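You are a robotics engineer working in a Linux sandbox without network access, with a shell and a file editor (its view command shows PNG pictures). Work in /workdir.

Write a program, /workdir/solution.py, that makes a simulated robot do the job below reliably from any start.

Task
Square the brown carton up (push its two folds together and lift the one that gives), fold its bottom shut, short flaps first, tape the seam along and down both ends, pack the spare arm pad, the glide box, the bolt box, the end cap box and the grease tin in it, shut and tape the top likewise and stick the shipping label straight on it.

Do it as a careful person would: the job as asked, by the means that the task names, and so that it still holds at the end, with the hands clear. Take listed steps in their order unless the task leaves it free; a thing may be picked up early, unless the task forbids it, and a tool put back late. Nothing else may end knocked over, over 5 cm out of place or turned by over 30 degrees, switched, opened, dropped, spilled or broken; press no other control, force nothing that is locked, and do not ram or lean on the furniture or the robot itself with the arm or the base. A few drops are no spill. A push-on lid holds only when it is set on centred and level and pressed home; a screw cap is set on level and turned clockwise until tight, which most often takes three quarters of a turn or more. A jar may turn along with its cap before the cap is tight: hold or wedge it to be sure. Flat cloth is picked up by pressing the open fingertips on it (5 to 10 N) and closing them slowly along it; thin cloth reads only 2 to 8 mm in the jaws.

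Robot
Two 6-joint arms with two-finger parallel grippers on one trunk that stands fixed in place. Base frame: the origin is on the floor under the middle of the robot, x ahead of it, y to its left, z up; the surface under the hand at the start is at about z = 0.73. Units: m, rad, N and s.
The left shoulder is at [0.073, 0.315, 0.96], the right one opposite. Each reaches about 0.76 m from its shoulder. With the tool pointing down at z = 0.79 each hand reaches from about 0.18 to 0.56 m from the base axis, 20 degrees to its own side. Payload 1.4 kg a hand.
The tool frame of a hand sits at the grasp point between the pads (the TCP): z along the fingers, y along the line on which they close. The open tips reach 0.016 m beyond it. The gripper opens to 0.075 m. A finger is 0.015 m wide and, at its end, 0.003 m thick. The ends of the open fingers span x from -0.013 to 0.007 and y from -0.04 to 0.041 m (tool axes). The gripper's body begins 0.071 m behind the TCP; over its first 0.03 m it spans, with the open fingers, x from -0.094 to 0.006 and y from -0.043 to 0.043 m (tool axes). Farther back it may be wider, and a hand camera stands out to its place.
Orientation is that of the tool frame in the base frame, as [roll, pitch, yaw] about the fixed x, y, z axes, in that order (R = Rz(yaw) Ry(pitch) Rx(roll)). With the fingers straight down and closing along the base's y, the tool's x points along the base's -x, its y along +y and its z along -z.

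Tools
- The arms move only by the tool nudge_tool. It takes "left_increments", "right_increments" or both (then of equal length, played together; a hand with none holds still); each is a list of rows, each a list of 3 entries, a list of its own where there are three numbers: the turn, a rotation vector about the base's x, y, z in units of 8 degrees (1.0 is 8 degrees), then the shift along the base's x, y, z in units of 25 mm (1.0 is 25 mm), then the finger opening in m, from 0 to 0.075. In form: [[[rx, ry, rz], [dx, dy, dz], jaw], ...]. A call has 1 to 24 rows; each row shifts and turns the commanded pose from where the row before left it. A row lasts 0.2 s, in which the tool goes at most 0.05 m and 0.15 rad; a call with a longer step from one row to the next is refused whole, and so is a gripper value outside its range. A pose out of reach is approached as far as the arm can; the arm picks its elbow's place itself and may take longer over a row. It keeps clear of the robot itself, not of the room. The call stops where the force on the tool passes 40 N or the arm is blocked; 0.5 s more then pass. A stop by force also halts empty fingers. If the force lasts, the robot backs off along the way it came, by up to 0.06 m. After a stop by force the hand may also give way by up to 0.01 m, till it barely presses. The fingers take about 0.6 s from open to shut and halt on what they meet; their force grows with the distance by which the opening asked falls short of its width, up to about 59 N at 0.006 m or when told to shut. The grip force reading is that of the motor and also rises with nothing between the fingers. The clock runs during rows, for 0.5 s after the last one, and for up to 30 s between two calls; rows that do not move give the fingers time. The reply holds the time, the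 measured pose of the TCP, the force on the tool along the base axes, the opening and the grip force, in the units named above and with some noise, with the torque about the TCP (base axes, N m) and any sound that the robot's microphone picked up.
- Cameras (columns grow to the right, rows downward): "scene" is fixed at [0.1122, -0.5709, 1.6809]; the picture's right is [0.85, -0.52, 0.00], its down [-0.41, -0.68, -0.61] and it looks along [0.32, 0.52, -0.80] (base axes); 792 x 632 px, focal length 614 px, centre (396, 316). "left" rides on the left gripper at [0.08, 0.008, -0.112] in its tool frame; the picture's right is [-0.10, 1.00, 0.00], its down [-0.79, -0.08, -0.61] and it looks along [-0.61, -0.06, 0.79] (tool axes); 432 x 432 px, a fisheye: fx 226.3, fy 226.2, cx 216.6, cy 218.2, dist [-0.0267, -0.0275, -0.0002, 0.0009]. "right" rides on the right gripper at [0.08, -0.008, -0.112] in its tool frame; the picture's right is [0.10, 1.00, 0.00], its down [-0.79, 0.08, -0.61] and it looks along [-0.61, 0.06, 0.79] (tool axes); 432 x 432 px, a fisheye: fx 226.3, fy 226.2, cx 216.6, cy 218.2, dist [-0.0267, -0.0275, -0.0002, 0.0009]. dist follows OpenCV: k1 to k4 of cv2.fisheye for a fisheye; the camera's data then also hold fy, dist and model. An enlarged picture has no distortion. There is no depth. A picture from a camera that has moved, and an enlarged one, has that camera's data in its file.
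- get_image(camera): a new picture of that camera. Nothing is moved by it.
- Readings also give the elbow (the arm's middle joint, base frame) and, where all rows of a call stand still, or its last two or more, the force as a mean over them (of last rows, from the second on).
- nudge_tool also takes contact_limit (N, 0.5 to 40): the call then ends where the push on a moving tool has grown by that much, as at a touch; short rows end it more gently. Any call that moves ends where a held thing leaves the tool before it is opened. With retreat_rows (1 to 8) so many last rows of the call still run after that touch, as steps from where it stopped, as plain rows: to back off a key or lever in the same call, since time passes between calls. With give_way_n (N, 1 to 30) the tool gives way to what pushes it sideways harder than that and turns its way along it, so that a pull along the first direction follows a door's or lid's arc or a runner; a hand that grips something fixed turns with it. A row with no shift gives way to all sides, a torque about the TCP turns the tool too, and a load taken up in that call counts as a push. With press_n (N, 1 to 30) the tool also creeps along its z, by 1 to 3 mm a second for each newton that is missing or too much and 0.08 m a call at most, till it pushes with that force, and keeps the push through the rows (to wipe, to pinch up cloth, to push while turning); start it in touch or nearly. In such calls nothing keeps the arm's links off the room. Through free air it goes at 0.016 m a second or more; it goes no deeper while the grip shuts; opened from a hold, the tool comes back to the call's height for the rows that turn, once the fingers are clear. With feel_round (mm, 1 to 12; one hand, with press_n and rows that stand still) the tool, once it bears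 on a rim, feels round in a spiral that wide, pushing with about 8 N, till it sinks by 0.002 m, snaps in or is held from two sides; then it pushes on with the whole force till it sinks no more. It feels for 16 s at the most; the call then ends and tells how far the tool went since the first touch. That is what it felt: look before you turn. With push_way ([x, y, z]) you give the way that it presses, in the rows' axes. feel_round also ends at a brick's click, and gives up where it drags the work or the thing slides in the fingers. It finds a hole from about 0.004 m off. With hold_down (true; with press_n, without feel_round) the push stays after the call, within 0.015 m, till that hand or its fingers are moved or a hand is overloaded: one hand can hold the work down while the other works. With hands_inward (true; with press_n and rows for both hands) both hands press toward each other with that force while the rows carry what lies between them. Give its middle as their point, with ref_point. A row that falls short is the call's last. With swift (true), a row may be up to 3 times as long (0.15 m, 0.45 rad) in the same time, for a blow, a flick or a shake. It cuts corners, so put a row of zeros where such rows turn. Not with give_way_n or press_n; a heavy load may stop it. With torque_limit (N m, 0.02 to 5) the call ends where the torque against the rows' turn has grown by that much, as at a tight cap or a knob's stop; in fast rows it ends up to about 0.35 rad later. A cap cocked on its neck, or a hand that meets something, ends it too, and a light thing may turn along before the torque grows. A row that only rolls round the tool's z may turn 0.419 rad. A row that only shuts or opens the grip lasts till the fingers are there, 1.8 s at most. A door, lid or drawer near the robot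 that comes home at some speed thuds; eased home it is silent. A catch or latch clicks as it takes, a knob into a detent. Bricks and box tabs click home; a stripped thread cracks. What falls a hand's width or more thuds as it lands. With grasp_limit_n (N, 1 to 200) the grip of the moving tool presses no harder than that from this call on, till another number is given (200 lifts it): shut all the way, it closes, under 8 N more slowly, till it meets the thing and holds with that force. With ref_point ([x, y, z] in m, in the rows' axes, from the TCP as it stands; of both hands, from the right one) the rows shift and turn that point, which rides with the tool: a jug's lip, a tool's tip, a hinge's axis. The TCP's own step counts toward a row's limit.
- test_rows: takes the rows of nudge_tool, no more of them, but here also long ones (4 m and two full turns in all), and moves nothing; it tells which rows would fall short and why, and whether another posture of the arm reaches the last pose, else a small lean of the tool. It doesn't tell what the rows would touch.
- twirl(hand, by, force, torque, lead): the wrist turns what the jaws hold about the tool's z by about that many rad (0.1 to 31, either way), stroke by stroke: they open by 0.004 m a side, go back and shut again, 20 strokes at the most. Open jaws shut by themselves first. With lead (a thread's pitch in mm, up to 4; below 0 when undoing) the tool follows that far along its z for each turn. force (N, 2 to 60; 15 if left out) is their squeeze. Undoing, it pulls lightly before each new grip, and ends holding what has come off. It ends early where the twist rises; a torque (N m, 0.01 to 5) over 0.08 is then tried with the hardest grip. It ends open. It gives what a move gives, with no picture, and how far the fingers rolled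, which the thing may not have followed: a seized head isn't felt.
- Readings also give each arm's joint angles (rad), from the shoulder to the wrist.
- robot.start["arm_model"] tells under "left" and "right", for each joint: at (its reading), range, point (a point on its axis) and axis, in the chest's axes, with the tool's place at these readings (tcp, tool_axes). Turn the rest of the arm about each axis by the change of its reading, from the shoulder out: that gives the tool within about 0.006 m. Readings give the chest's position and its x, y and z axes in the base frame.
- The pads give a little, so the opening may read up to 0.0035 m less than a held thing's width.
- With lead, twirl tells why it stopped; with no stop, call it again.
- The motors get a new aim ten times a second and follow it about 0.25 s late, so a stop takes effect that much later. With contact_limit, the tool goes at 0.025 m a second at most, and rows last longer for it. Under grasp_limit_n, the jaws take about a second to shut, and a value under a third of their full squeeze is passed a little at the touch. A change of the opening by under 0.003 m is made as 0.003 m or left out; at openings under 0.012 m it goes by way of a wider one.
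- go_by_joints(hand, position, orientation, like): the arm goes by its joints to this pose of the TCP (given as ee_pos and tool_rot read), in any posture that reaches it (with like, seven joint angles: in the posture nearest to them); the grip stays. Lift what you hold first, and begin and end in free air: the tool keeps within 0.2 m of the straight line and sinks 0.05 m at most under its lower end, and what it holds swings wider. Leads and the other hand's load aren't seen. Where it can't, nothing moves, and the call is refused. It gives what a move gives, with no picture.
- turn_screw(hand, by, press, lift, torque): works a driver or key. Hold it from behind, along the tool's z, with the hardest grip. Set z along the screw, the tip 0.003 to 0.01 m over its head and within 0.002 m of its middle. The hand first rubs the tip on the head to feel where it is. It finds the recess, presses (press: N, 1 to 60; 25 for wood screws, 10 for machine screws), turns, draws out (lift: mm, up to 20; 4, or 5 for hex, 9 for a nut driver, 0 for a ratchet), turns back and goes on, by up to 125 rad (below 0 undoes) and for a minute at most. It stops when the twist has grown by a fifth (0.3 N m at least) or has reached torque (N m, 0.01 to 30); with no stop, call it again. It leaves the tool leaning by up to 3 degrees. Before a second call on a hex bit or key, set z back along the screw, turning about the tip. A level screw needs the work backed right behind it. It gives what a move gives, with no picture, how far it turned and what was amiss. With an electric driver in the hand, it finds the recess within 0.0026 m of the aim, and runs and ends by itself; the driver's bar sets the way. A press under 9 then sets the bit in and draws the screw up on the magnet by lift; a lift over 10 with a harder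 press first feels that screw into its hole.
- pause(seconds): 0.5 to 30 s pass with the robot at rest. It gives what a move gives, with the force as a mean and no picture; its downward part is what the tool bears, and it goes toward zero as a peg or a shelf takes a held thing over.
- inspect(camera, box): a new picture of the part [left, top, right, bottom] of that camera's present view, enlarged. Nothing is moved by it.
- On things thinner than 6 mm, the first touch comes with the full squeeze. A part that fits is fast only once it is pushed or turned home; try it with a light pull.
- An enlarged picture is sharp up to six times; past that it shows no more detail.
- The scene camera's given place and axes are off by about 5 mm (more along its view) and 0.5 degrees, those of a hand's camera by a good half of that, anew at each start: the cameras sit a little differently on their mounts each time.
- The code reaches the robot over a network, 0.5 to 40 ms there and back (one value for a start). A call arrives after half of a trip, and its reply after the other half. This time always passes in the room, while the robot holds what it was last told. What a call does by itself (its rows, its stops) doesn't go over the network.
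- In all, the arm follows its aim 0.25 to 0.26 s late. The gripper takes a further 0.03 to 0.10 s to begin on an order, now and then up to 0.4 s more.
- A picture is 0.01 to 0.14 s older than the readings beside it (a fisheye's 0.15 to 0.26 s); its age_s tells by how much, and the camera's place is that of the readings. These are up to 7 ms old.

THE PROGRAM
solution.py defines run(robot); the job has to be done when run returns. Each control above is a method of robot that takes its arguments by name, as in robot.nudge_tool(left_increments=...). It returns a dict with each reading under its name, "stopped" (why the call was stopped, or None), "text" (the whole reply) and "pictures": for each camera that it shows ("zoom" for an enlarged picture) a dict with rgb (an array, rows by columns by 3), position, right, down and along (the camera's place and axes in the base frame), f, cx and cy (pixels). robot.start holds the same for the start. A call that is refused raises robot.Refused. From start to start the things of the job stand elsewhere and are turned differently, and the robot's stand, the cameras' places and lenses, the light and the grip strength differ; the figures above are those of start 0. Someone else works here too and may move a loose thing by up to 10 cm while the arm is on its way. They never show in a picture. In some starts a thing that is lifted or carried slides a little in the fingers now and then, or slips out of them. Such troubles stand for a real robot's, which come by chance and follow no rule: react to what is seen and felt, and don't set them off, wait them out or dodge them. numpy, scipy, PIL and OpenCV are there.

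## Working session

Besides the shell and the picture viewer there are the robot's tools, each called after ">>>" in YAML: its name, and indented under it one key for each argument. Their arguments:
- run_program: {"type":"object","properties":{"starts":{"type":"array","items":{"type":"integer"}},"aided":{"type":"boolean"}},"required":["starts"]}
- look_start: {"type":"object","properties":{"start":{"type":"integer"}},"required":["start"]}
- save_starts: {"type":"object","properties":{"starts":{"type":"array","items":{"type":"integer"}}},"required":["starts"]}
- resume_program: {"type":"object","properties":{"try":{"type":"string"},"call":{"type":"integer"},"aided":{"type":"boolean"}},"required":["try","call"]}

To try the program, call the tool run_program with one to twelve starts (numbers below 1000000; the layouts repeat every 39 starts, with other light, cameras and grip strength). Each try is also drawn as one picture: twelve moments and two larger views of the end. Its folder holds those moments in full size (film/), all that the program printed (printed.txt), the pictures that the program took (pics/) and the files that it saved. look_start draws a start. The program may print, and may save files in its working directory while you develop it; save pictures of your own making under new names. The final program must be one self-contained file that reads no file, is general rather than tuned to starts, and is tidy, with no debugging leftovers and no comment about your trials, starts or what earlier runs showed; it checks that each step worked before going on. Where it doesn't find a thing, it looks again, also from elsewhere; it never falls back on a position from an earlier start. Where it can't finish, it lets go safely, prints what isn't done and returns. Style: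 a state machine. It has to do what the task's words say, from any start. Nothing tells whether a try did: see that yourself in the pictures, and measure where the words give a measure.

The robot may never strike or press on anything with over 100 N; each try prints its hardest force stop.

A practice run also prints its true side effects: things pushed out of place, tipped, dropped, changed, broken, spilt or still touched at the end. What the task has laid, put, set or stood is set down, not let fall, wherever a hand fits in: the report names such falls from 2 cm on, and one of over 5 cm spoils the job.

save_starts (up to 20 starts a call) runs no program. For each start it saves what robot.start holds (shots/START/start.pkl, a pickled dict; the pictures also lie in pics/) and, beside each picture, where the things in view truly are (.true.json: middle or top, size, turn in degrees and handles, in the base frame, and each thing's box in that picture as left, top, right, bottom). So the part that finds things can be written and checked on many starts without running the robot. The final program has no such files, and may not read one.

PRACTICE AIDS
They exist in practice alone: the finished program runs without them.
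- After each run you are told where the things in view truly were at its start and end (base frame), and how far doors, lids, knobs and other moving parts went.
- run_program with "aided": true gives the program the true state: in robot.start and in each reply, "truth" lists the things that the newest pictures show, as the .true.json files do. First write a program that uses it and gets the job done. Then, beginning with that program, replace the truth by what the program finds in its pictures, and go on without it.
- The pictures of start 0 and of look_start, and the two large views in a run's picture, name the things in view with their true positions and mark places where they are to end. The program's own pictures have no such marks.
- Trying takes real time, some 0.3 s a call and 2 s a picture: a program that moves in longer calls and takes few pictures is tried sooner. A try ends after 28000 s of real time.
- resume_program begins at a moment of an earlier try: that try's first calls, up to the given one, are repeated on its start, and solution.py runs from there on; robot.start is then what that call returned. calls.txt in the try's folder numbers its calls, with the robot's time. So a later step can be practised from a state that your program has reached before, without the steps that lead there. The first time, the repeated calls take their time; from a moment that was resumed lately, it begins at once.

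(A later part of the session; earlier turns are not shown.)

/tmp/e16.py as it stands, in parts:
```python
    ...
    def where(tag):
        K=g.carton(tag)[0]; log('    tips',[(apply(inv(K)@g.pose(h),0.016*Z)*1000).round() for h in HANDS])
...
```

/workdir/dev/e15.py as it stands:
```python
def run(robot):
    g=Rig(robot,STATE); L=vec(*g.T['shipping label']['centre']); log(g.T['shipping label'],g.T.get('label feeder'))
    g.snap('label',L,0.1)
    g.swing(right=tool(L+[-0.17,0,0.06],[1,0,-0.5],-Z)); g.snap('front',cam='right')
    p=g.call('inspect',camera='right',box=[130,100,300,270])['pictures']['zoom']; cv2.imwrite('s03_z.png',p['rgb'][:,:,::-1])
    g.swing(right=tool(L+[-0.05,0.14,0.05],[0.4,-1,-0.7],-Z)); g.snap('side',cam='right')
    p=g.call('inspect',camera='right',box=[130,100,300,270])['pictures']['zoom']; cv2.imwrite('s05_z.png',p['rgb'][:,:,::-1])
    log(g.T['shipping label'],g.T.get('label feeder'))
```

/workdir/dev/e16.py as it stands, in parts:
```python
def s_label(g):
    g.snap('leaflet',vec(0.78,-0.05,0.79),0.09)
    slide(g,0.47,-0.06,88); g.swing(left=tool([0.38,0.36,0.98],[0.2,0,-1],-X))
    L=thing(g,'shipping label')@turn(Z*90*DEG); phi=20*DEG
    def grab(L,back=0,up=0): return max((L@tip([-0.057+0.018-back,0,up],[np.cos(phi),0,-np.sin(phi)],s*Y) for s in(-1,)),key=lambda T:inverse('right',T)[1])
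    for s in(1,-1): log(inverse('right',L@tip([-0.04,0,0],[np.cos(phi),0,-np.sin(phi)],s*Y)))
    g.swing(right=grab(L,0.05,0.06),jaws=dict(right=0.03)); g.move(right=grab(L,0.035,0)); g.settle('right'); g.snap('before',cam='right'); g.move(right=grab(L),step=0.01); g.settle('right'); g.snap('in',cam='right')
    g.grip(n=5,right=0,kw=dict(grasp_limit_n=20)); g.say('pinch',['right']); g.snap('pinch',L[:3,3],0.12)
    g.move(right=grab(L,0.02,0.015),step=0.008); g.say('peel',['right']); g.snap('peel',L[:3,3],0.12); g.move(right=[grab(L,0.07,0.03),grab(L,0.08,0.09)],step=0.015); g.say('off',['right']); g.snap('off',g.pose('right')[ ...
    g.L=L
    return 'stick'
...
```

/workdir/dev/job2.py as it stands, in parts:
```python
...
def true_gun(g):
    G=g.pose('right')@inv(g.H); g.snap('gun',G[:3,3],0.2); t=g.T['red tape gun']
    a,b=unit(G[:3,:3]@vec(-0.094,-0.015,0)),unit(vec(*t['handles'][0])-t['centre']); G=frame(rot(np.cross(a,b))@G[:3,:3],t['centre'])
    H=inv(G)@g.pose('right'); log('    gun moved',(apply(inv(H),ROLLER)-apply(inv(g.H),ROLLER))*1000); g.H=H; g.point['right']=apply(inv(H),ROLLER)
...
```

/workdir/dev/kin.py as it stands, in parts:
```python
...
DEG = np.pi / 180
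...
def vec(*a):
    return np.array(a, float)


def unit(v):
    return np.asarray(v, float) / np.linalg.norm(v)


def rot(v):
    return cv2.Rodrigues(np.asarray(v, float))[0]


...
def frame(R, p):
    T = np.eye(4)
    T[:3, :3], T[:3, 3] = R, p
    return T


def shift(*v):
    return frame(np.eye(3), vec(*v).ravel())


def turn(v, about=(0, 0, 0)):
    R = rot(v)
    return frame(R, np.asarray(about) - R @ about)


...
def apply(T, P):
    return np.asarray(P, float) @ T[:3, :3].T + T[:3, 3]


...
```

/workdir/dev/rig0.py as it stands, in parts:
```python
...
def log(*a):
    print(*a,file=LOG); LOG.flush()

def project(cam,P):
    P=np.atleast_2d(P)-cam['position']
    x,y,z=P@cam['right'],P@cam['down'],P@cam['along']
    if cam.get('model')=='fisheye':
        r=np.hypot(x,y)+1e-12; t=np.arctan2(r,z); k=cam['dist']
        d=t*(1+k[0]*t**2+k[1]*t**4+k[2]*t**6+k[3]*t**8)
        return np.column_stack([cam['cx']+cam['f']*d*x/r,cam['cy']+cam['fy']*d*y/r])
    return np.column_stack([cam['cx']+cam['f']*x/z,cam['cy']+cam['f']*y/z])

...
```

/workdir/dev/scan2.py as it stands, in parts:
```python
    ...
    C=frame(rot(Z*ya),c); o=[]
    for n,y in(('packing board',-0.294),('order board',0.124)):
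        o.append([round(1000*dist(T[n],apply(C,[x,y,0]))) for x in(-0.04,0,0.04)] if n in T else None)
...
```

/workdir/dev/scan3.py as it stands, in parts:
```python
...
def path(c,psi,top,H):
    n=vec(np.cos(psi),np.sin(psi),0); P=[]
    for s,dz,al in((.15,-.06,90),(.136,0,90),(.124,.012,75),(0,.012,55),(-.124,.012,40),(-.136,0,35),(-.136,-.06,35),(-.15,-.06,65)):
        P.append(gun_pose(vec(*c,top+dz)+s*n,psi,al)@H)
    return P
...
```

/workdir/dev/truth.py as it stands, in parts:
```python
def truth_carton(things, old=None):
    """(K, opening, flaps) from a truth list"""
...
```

```bash
mkdir -p /workdir/src; cd /workdir/src; cp ../dev/kin.py geometry.py; cat > shapes.py <<'E'


# ---------------------------------------------------------------- the things, as boxes and discs

TABLE, BOARD = 0.73, 0.012
TABLE_FRONT = 0.25
LENGTH, WIDTH, CARD, FLAP, SLOT = 0.24, 0.17, 0.004, 0.086, 0.007
CREASE = {'front': 0.051, 'back': 0.051, 'left': 0.047, 'right': 0.047}
WALLS = ('front', 'left', 'back', 'right')
ROLLER, ROLLER_RADIUS = vec(0.1415, -0.0505, 0), 0.012
GREY, BROWN, WOOD, AMBER, RED, BLUE, GREEN, ORANGE, BLACK, WHITE = range(10)

Part = namedtuple('Part', 'pose half colour disc')


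def box(pose, size, colour):
    return Part(pose, np.asarray(size, float) / 2, colour, False)


def disc(pose, diameter, height, colour):
    return Part(pose, vec(diameter, diameter, height) / 2, colour, True)


def placed(pose, parts):
    return [part._replace(pose=pose @ part.pose) for part in parts]


SHAPES = {
    'order board': [box(np.eye(4), (0.34, 0.2, BOARD), WOOD)],
    'packing board': [box(np.eye(4), (0.34, 0.28, BOARD), WOOD)],
    'spare arm pad': [box(np.eye(4), (0.16, 0.05, 0.024), BLACK)],
    'glide box': [box(np.eye(4), (0.075, 0.05, 0.038), BLUE)],
    'bolt box': [box(np.eye(4), (0.06, 0.04, 0.03), RED)],
    'end cap box': [box(np.eye(4), (0.055, 0.04, 0.034), ORANGE)],
    'grease tin': [disc(np.eye(4), 0.052, 0.03, GREEN)],
    'feeder': [box(np.eye(4), (0.118, 0.12, 0.075), BLACK)],
    'label': [box(np.eye(4), (0.114, 0.076, 0.001), WHITE)],
    'gun': [disc(shift(0.036, 0.009, 0), 0.107, 0.048, AMBER), disc(shift(0.036, 0.009, 0), 0.066, 0.053, RED),
            box(shift(-0.094, -0.015, 0), (0.119, 0.032, 0.022), RED), disc(shift(ROLLER), 0.024, 0.05, BLACK)],
}


def wall_frames(opening):
    """Each wall's frame in the carton's: x along the tube, y along the wall, z inward, at its middle.

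    The carton's frame sits mid-tube, x toward the top, y toward the left wall, z toward the back wall."""
    rise = WIDTH * vec(0, -np.cos(opening), np.sin(opening))
    corners = np.array([-LENGTH * Y - rise, LENGTH * Y - rise, LENGTH * Y + rise, -LENGTH * Y + rise]) / 2
    frames = {}
    for name, a, b in zip(WALLS, corners, np.roll(corners, -1, 0)):
        along = unit(b - a)
        inward = vec(0, -along[2], along[1])
        frames[name] = frame(np.column_stack([X, along, inward]), (a + b) / 2 - inward * CARD / 2)
    return frames


def carton_parts(opening, bottom, top):
    """Walls and flaps in the carton's frame; bottom and top hold the angles of the flaps, in the order of WALLS."""
    parts = []
    for i, (name, wall) in enumerate(wall_frames(opening).items()):
        span = WIDTH if i % 2 else LENGTH
        parts.append(box(wall, (2 * CREASE[name], span, CARD), BROWN))
        for end, angle in ((-1, bottom[i]), (1, top[i])):
            hinge = wall @ shift(end * CREASE[name], 0, 0) @ turn(-end * angle * Y)
            parts.append(box(hinge @ shift(end * FLAP / 2, 0, 0), (FLAP, span - SLOT, CARD), BROWN))
    return parts
E
cat > vision.py <<'E'


# ---------------------------------------------------------------- seeing

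# Each colour: log(red / green) and log(blue / green) against the table's grey, and how far it may stray.
COLOURS = np.array([[0, 0, 0.08], [0.3, -0.36, 0.1], [0.2, -0.38, 0.09], [0.5, -0.8, 0.18], [1.0, 0, 0.3],
                    [-0.55, 0.45, 0.25], [-0.7, -0.45, 0.25], [0.55, -0.8, 0.2], [0, 0, 0.12], [0, 0, 0.08]])


def cast(parts, origin, rays):
    """Distance, colour and face normal of what each ray meets first; the table lies behind everything."""
    distance = np.where(rays[:, 2] < -0.01, (TABLE - origin[2]) / np.minimum(rays[:, 2], -0.01), 9.0)
    colour, normal = np.full(len(rays), GREY), np.tile(Z, (len(rays), 1))
    for part in parts:
        R = part.pose[:3, :3]
        o, d = (origin - part.pose[:3, 3]) @ R, rays @ R + 1e-12
        near, far = -o / d - part.half / np.abs(d), -o / d + part.half / np.abs(d)
        if part.disc:
            a, b = d[:, 0] ** 2 + d[:, 1] ** 2, d[:, :2] @ o[:2]
            root = b * b - a * (o[:2] @ o[:2] - part.half[0] ** 2)
            chord = np.where(root > 0, np.sqrt(np.abs(root)), -1.0)
            near[:, :2], far[:, :2] = ((-b - chord) / a)[:, None], ((-b + chord) / a)[:, None]
        t = near.max(1)
        hit = (t < far.min(1)) & (t > 0) & (t < distance)
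        distance[hit], colour[hit], normal[hit] = t[hit], part.colour, R.T[near[hit].argmax(1)]
    return distance, colour, normal


def edge_points(part, spacing):
    """Points along a part's edges, and the edges' directions there, in the part's frame."""
    h, points, ways = part.half, [], []
    if part.disc:
        a = np.arange(0, 2 * np.pi, min(0.4, spacing / h[0]))
        for z in (-h[2], h[2]):
            points.append(np.column_stack([h[0] * np.cos(a), h[0] * np.sin(a), 0 * a + z]))
            ways.append(np.column_stack([-np.sin(a), np.cos(a), 0 * a]))
    for i in () if part.disc else np.nonzero(h > 0.004)[0]:
        n = max(2, int(2 * h[i] / spacing))
        for s, t in ((1, 1), (1, -1), (-1, 1), (-1, -1)):
            points.append(np.roll(np.column_stack([(np.arange(n) + 0.5) * 2 / n - 1, [s] * n, [t] * n]), i, 1) * h)
            ways.append(np.tile(np.eye(3)[i], (n, 1)))
    return np.vstack(points), np.vstack(ways)


class View:
    """One picture: its camera, its colours, and where the robot hides the scene."""

    def __init__(self, picture):
        self.pose = frame(np.column_stack([picture[k] for k in ('right', 'down', 'along')]), picture['position'])
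        self.focal = vec(picture['f'], picture.get('fy', picture['f']))
        self.centre = vec(picture['cx'], picture['cy'])
        self.bulge = picture['dist'] if picture.get('model') == 'fisheye' else None
        self.logs = np.log(cv2.GaussianBlur(picture['rgb'].astype(np.float32), (0, 0), 0.6) + 8)
        self.free = np.zeros(self.logs.shape[:2], np.uint8)
        self.free[2:-2, 2:-2] = 1
        if self.bulge is not None:
            v, u = np.indices(self.free.shape)
            self.free[np.hypot(u - self.centre[0], v - self.centre[1]) > 0.97 * self.focal[0]] = 0

    def bent(self, angle):
        return 1 + sum(k * angle ** (2 * i + 2) for i, k in enumerate(self.bulge))

    def project(self, points, pose=None):
        pose = self.pose if pose is None else pose
        p = (np.atleast_2d(points) - pose[:3, 3]) @ pose[:3, :3]
        if self.bulge is None:
            return self.centre + self.focal * p[:, :2] / np.maximum(p[:, 2:], 1e-3)
        r = np.hypot(p[:, :1], p[:, 1:2]) + 1e-12
        angle = np.minimum(np.arctan2(r, p[:, 2:]), 1.4)
        return self.centre + self.focal * p[:, :2] * angle * self.bent(angle) / r

    def rays(self, pixels, pose=None):
        pose = self.pose if pose is None else pose
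        p = (np.atleast_2d(pixels) - self.centre) / self.focal
        r = np.hypot(p[:, :1], p[:, 1:]) + 1e-12
        angle = np.arctan(r)
        for _ in range(0 if self.bulge is None else 6):
            angle = np.minimum(r / self.bent(angle), 1.4)
        return np.hstack([p / r * np.sin(angle), np.cos(angle)]) @ pose[:3, :3].T

    def hide(self, points):
        """Masks what lies behind a convex piece of the robot."""
        if ((points - self.pose[:3, 3]) @ self.pose[:3, 2]).min() > 0.005:
            hull = cv2.convexHull(np.clip(self.project(points), -5000, 5000).astype(np.int32))
            cv2.fillConvexPoly(self.free, hull, 0)

    def sample(self, pixels):
        """Log colours at pixels given in a table of any shape, and whether the scene shows there."""
        flat = pixels.reshape(-1, 2).astype(np.float32)
        at = np.resize(flat, (len(flat) // 512 + 1, 512, 2))
        logs = cv2.remap(self.logs, at, None, cv2.INTER_LINEAR).reshape(-1, 3)[:len(flat)]
        free = cv2.remap(self.free, at, None, cv2.INTER_NEAREST).ravel()[:len(flat)]
        return logs.reshape(*pixels.shape[:-1], 3), free.reshape(pixels.shape[:-1]) > 0

    def table_grey(self):
        """The commonest colour on the table's top."""
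        spots = np.stack(np.meshgrid(np.arange(0.27, 0.75, 0.01), np.arange(-0.6, 0.6, 0.01), [TABLE]), -1)
        logs, free = self.sample(self.project(spots.reshape(-1, 3)))
        logs = logs[free & (logs[:, 1] > 4.2)]
        tint = logs[:, ::2] - logs[:, 1:2]
        mode = np.zeros(2)
        for width in (0.15, 0.1, 0.06, 0.04, 0.03, 0.03):
            weight = np.exp(-((tint - mode) ** 2).sum(1) / (2 * width ** 2)) + 1e-12
            mode = weight @ tint / weight.sum()
        return weight @ logs / weight.sum()


def likeness(logs, colour):
    """How like a colour (or one colour for each row) these balanced log colours are, from 0 to 1."""
    c = COLOURS[colour]
    off = (logs[..., 0] - logs[..., 1] - c[..., 0]) ** 2 + (logs[..., 2] - logs[..., 1] - c[..., 1]) ** 2
    return np.exp(-off / (2 * c[..., 2] ** 2))
E
cat > ../dev/lab.py <<'E'
import sys,os,glob,pickle,json,time
from collections import namedtuple
sys.path.insert(0,'/workdir/dev')
for f in ('geometry','shapes','vision'): exec(compile(open('/workdir/src/%s.py'%f).read(),f,'exec'))
exec(open('/workdir/dev/truth.py').read())
np.set_printoptions(precision=3,suppress=True,linewidth=170)
def flap_frame(wall, name, end, angle):
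    out = end * np.cos(angle) * X + np.sin(angle) * Z
    inward = np.cos(angle) * Z - end * np.sin(angle) * X
    return wall @ frame(np.column_stack([out, np.cross(inward, out), inward]), end * CREASE[name] * X)
NAMES={'order board':('order board',90),'packing board':('packing board',90),'label feeder':('feeder',90),'shipping label':('label',90),'red tape gun':('gun',0)}
def load(f):
    d=pickle.load(open(f,'rb')); d['cam']['rgb']=cv2.imread(f[:-4]+'.png')[:,:,::-1]; return d
def true_poses(things):
    P={}
    for t in things:
        n,a=NAMES.get(t['name'],(t['name'],0))
        if n in SHAPES: P[n]=frame(rot(Z*(t.get('yaw',0)+a)*DEG),t['centre'])
    return P
def true_carton_parts(c): return placed(c[0],carton_parts(c[1],*[[c[2].get((w,e),0)*DEG for w in WALLS] for e in(-1,1)]))
def draw(view,rgb,parts,k=2,col=(0,255,0),im=None,pose=None,others=[]):
    if im is None:
        im=cv2.resize(np.ascontiguousarray(rgb[:,:,::-1]),None,fx=k,fy=k,interpolation=cv2.INTER_CUBIC)
        m=cv2.resize(view.free,None,fx=k,fy=k,interpolation=cv2.INTER_NEAREST); im[cv2.Canny(m*255,50,100)>0]=(255,0,255)
    if not parts: return im
    P=np.vstack([apply(p.pose,edge_points(p,0.004)[0]) for p in parts]); o=(view.pose if pose is None else pose)[:3,3]; d=np.linalg.norm(P-o,axis=1)
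    ok=cast(parts+others,o,(P-o)/d[:,None])[0]>d-0.002
    for u in ((view.project(P[ok],pose)+0.5)*k-0.5).round().astype(int):
        if 0<=u[0]<im.shape[1] and 0<=u[1]<im.shape[0]: im[u[1],u[0]]=col
    return im
def sheet(ims,cols,f='/workdir/view/m.png',scale=1):
    h=max(i.shape[0] for i in ims); w=max(i.shape[1] for i in ims); rows=-(-len(ims)//cols); M=np.zeros((rows*h,cols*w,3),np.uint8)
    for n,i in enumerate(ims): M[n//cols*h:n//cols*h+i.shape[0],n%cols*w:n%cols*w+i.shape[1]]=i
    cv2.imwrite(f,cv2.resize(M,None,fx=scale,fy=scale,interpolation=cv2.INTER_AREA))
E
cd ../dev; cat > t1.py <<'E'
exec(open('/workdir/dev/lab.py').read())
S={c:[] for c in range(10)}
for run in glob.glob('/workdir/runs/061*'):
    D=[load(f) for f in sorted(glob.glob(run+'/s*.pkl'))]; things=[t for d in D for t in d['truth']]
    parts=true_carton_parts(truth_carton(things))+[p for n,T in true_poses(things).items() for p in placed(T,SHAPES[n])]
    for d in D[:3]:
        v=View(d['cam']); g=v.table_grey(); H,W=v.free.shape
        uv=np.stack(np.meshgrid(np.arange(W),np.arange(H)),-1).reshape(-1,2)
        col=cast(parts,v.pose[:3,3],v.rays(uv))[1].reshape(H,W); L=v.logs-g; s=''
        if W<500: v.free[200:]=0
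        for c in range(1,10):
            m=cv2.erode(((col==c)&(v.free>0)).astype(np.uint8),np.ones((7,7)))>0
            if m.sum()>20: l=L[m]; s+=' %d:%5.2f %5.2f %5.2f'%(c,np.median(l[:,0]-l[:,1]),np.median(l[:,2]-l[:,1]),np.median(l[:,1]))
            else: s+=' '*20
        print(run[-2:],g.round(2),s)
E
python3 t1.py
```

```text
t6 [5.12 5.11 5.09]  1: 0.17 -0.26 -0.10 2: 0.10 -0.22  0.12 3: 0.42 -0.69 -0.63 4: 0.91 -0.10 -0.85 5:-0.29  0.30 -0.19 6:-0.45 -0.42 -0.51 7: 0.37 -0.56 -0.36 8: 0.00  0.02 -1.00 9:-0.00  0.01  0.31
t6 [5.2  5.15 5.09]  1: 0.18 -0.26 -0.22 2: 0.10 -0.22 -0.00 3: 0.42 -0.64 -0.58 4: 0.71 -0.09 -0.69 5:-0.30  0.28 -0.33 6:-0.52 -0.45 -0.37 7: 0.35 -0.71 -0.17 8: 0.13 -0.24 -0.72                    
t6 [5.11 5.1  5.07]  1: 0.17 -0.26 -0.15 2: 0.09 -0.21  0.09 3: 0.43 -0.70 -0.66 4: 0.95 -0.14 -0.91                                                             8: 0.01  0.02 -1.10 9:-0.00  0.02  0.12
10 [4.99 5.01 4.97]  1: 0.18 -0.24 -0.22 2: 0.12 -0.23  0.03 3: 0.40 -0.57 -0.58 4: 0.89 -0.10 -0.81 5:-0.20  0.25 -0.83 6:-0.42 -0.43 -0.33 7: 0.40 -0.59 -0.43 8: 0.01  0.00 -0.66 9: 0.01  0.02  0.40
10 [5.1  5.11 5.08]  1: 0.18 -0.26 -0.16 2: 0.12 -0.24 -0.14                     4: 0.64 -0.12 -0.69 5:-0.20  0.25 -0.48 6:-0.31 -0.31 -0.13 7: 0.30 -0.46 -0.15 8: 0.04 -0.04 -0.68                    
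10 [4.95 5.01 5.01]  1: 0.19 -0.27 -0.19 2: 0.12 -0.22  0.12 3: 0.42 -0.66 -0.66 4: 0.97 -0.11 -0.89                     6:-0.59 -0.49 -0.57 7: 0.39 -0.57 -0.40 8: 0.02 -0.01 -0.99 9: 0.01  0.02  0.19
t0 [5.08 4.98 4.86]  1: 0.18 -0.27 -0.14 2: 0.08 -0.20 -0.02 3: 0.03 -0.01 -0.72 4: 0.03 -0.02 -0.70 5:-0.33  0.36 -0.68 6:-0.54 -0.45 -0.25 7: 0.44 -0.68 -0.43 8: 0.01  0.00 -0.75 9:-0.01  0.03  0.31
t0 [5.17 5.15 5.08]  1: 0.17 -0.26 -0.12 2: 0.09 -0.20 -0.03                     4: 0.38 -0.22 -0.59 5: 0.22 -0.25 -0.59 6: 0.12 -0.28 -0.23 7: 0.14 -0.30 -0.20 8: 0.02 -0.03 -0.81                    
t0 [5.18 5.17 5.11]  1: 0.18 -0.27 -0.21 2: 0.10 -0.23  0.03 3: 0.42 -0.63 -0.61 4: 0.91 -0.18 -0.90                                                             8:-0.00  0.02 -0.49 9:-0.00  0.03  0.16
t2 [4.83 4.82 4.8 ]  1: 0.02  0.01 -0.57 2: 0.13 -0.26  0.05 3: 0.42 -0.70 -0.27 4: 0.42 -0.08 -0.48 5:-0.29  0.32 -0.53 6:-0.56 -0.48 -0.16 7: 0.47 -0.71 -0.14 8:-0.00  0.00 -0.87 9:-0.01  0.01  0.51
t2 [5.02 4.99 4.95]  1: 0.19 -0.26 -0.26 2: 0.14 -0.22 -0.41 3: 0.43 -0.73 -0.75                     5:-0.26  0.30 -0.66                     7: 0.46 -0.65 -0.78                                        
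t2 [5.03 5.02 4.98]  1: 0.18 -0.26 -0.15 2: 0.12 -0.24 -0.00 3: 0.43 -0.49 -0.85 4: 0.81 -0.15 -0.88                                                             8: 0.12 -0.20 -0.47 9: 0.00  0.02  0.03
15 [5.05 4.98 4.88]  1: 0.18 -0.27 -0.13 2: 0.06 -0.12 -0.52 3: 0.38 -0.69 -0.29 4: 0.90 -0.10 -0.85 5:-0.30  0.33 -0.35 6:-0.65 -0.45 -0.16 7: 0.36 -0.68 -0.10 8: 0.01  0.01 -0.78 9:-0.01  0.03  0.35
15 [5.03 5.02 4.94]  1: 0.18 -0.27 -0.22 2: 0.13 -0.25 -0.18                     4: 0.34 -0.20 -0.21 5:-0.20  0.23 -0.18 6:-0.30 -0.29 -0.14 7: 0.28 -0.50 -0.15                                        
15 [5.12 5.12 5.07]  1: 0.18 -0.27 -0.21 2: 0.11 -0.23  0.03                     4: 0.95 -0.22 -1.11                                                             8: 0.01  0.02 -1.13                    
```

```bash
cd /workdir; ls; ls src dev; wc -l src/* dev/*.py
```

```text
dev
pics
runs
shots
solution.py
src
start0
view
dev:
body.py
carton.py
e1.py
e10.py
e11.py
e12.py
e13.py
e14.py
e15.py
e16.py
e17.py
e2.py
e3.py
e4.py
e5.py
e6.py
e7.py
e8.py
e9.py
eye0.py
fit1.py
fit2.py
gun.py
job0.py
job1.py
job2.py
kin.py
l
lab.py
mk.py
montage.py
ov.py
rig0.py
scan1.py
scan10.py
scan11.py
scan2.py
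scan3.py
scan4.py
scan5.py
scan6.py
scan7.py
scan8.py
scan9.py
t1.py
truth.py
v

src:
geometry.py
shapes.py
vision.py
   105 src/geometry.py
    66 src/shapes.py
   112 src/vision.py
    14 dev/body.py
    28 dev/carton.py
    18 dev/e1.py
    38 dev/e10.py
    40 dev/e11.py
    20 dev/e12.py
   185 dev/e13.py
   208 dev/e14.py
     8 dev/e15.py
    18 dev/e16.py
    16 dev/e17.py
    20 dev/e2.py
    25 dev/e3.py
    22 dev/e4.py
    20 dev/e5.py
    17 dev/e6.py
     7 dev/e7.py
    36 dev/e8.py
    35 dev/e9.py
    26 dev/eye0.py
    18 dev/fit1.py
    43 dev/fit2.py
     5 dev/gun.py
    62 dev/job0.py
    76 dev/job1.py
   287 dev/job2.py
   105 dev/kin.py
    34 dev/lab.py
    13 dev/mk.py
    15 dev/montage.py
    30 dev/ov.py
   146 dev/rig0.py
    20 dev/scan1.py
    13 dev/scan10.py
    18 dev/scan11.py
    20 dev/scan2.py
    16 dev/scan3.py
    14 dev/scan4.py
    16 dev/scan5.py
    16 dev/scan6.py
    13 dev/scan7.py
    20 dev/scan8.py
    15 dev/scan9.py
    15 dev/t1.py
    22 dev/truth.py
  2136 total
```

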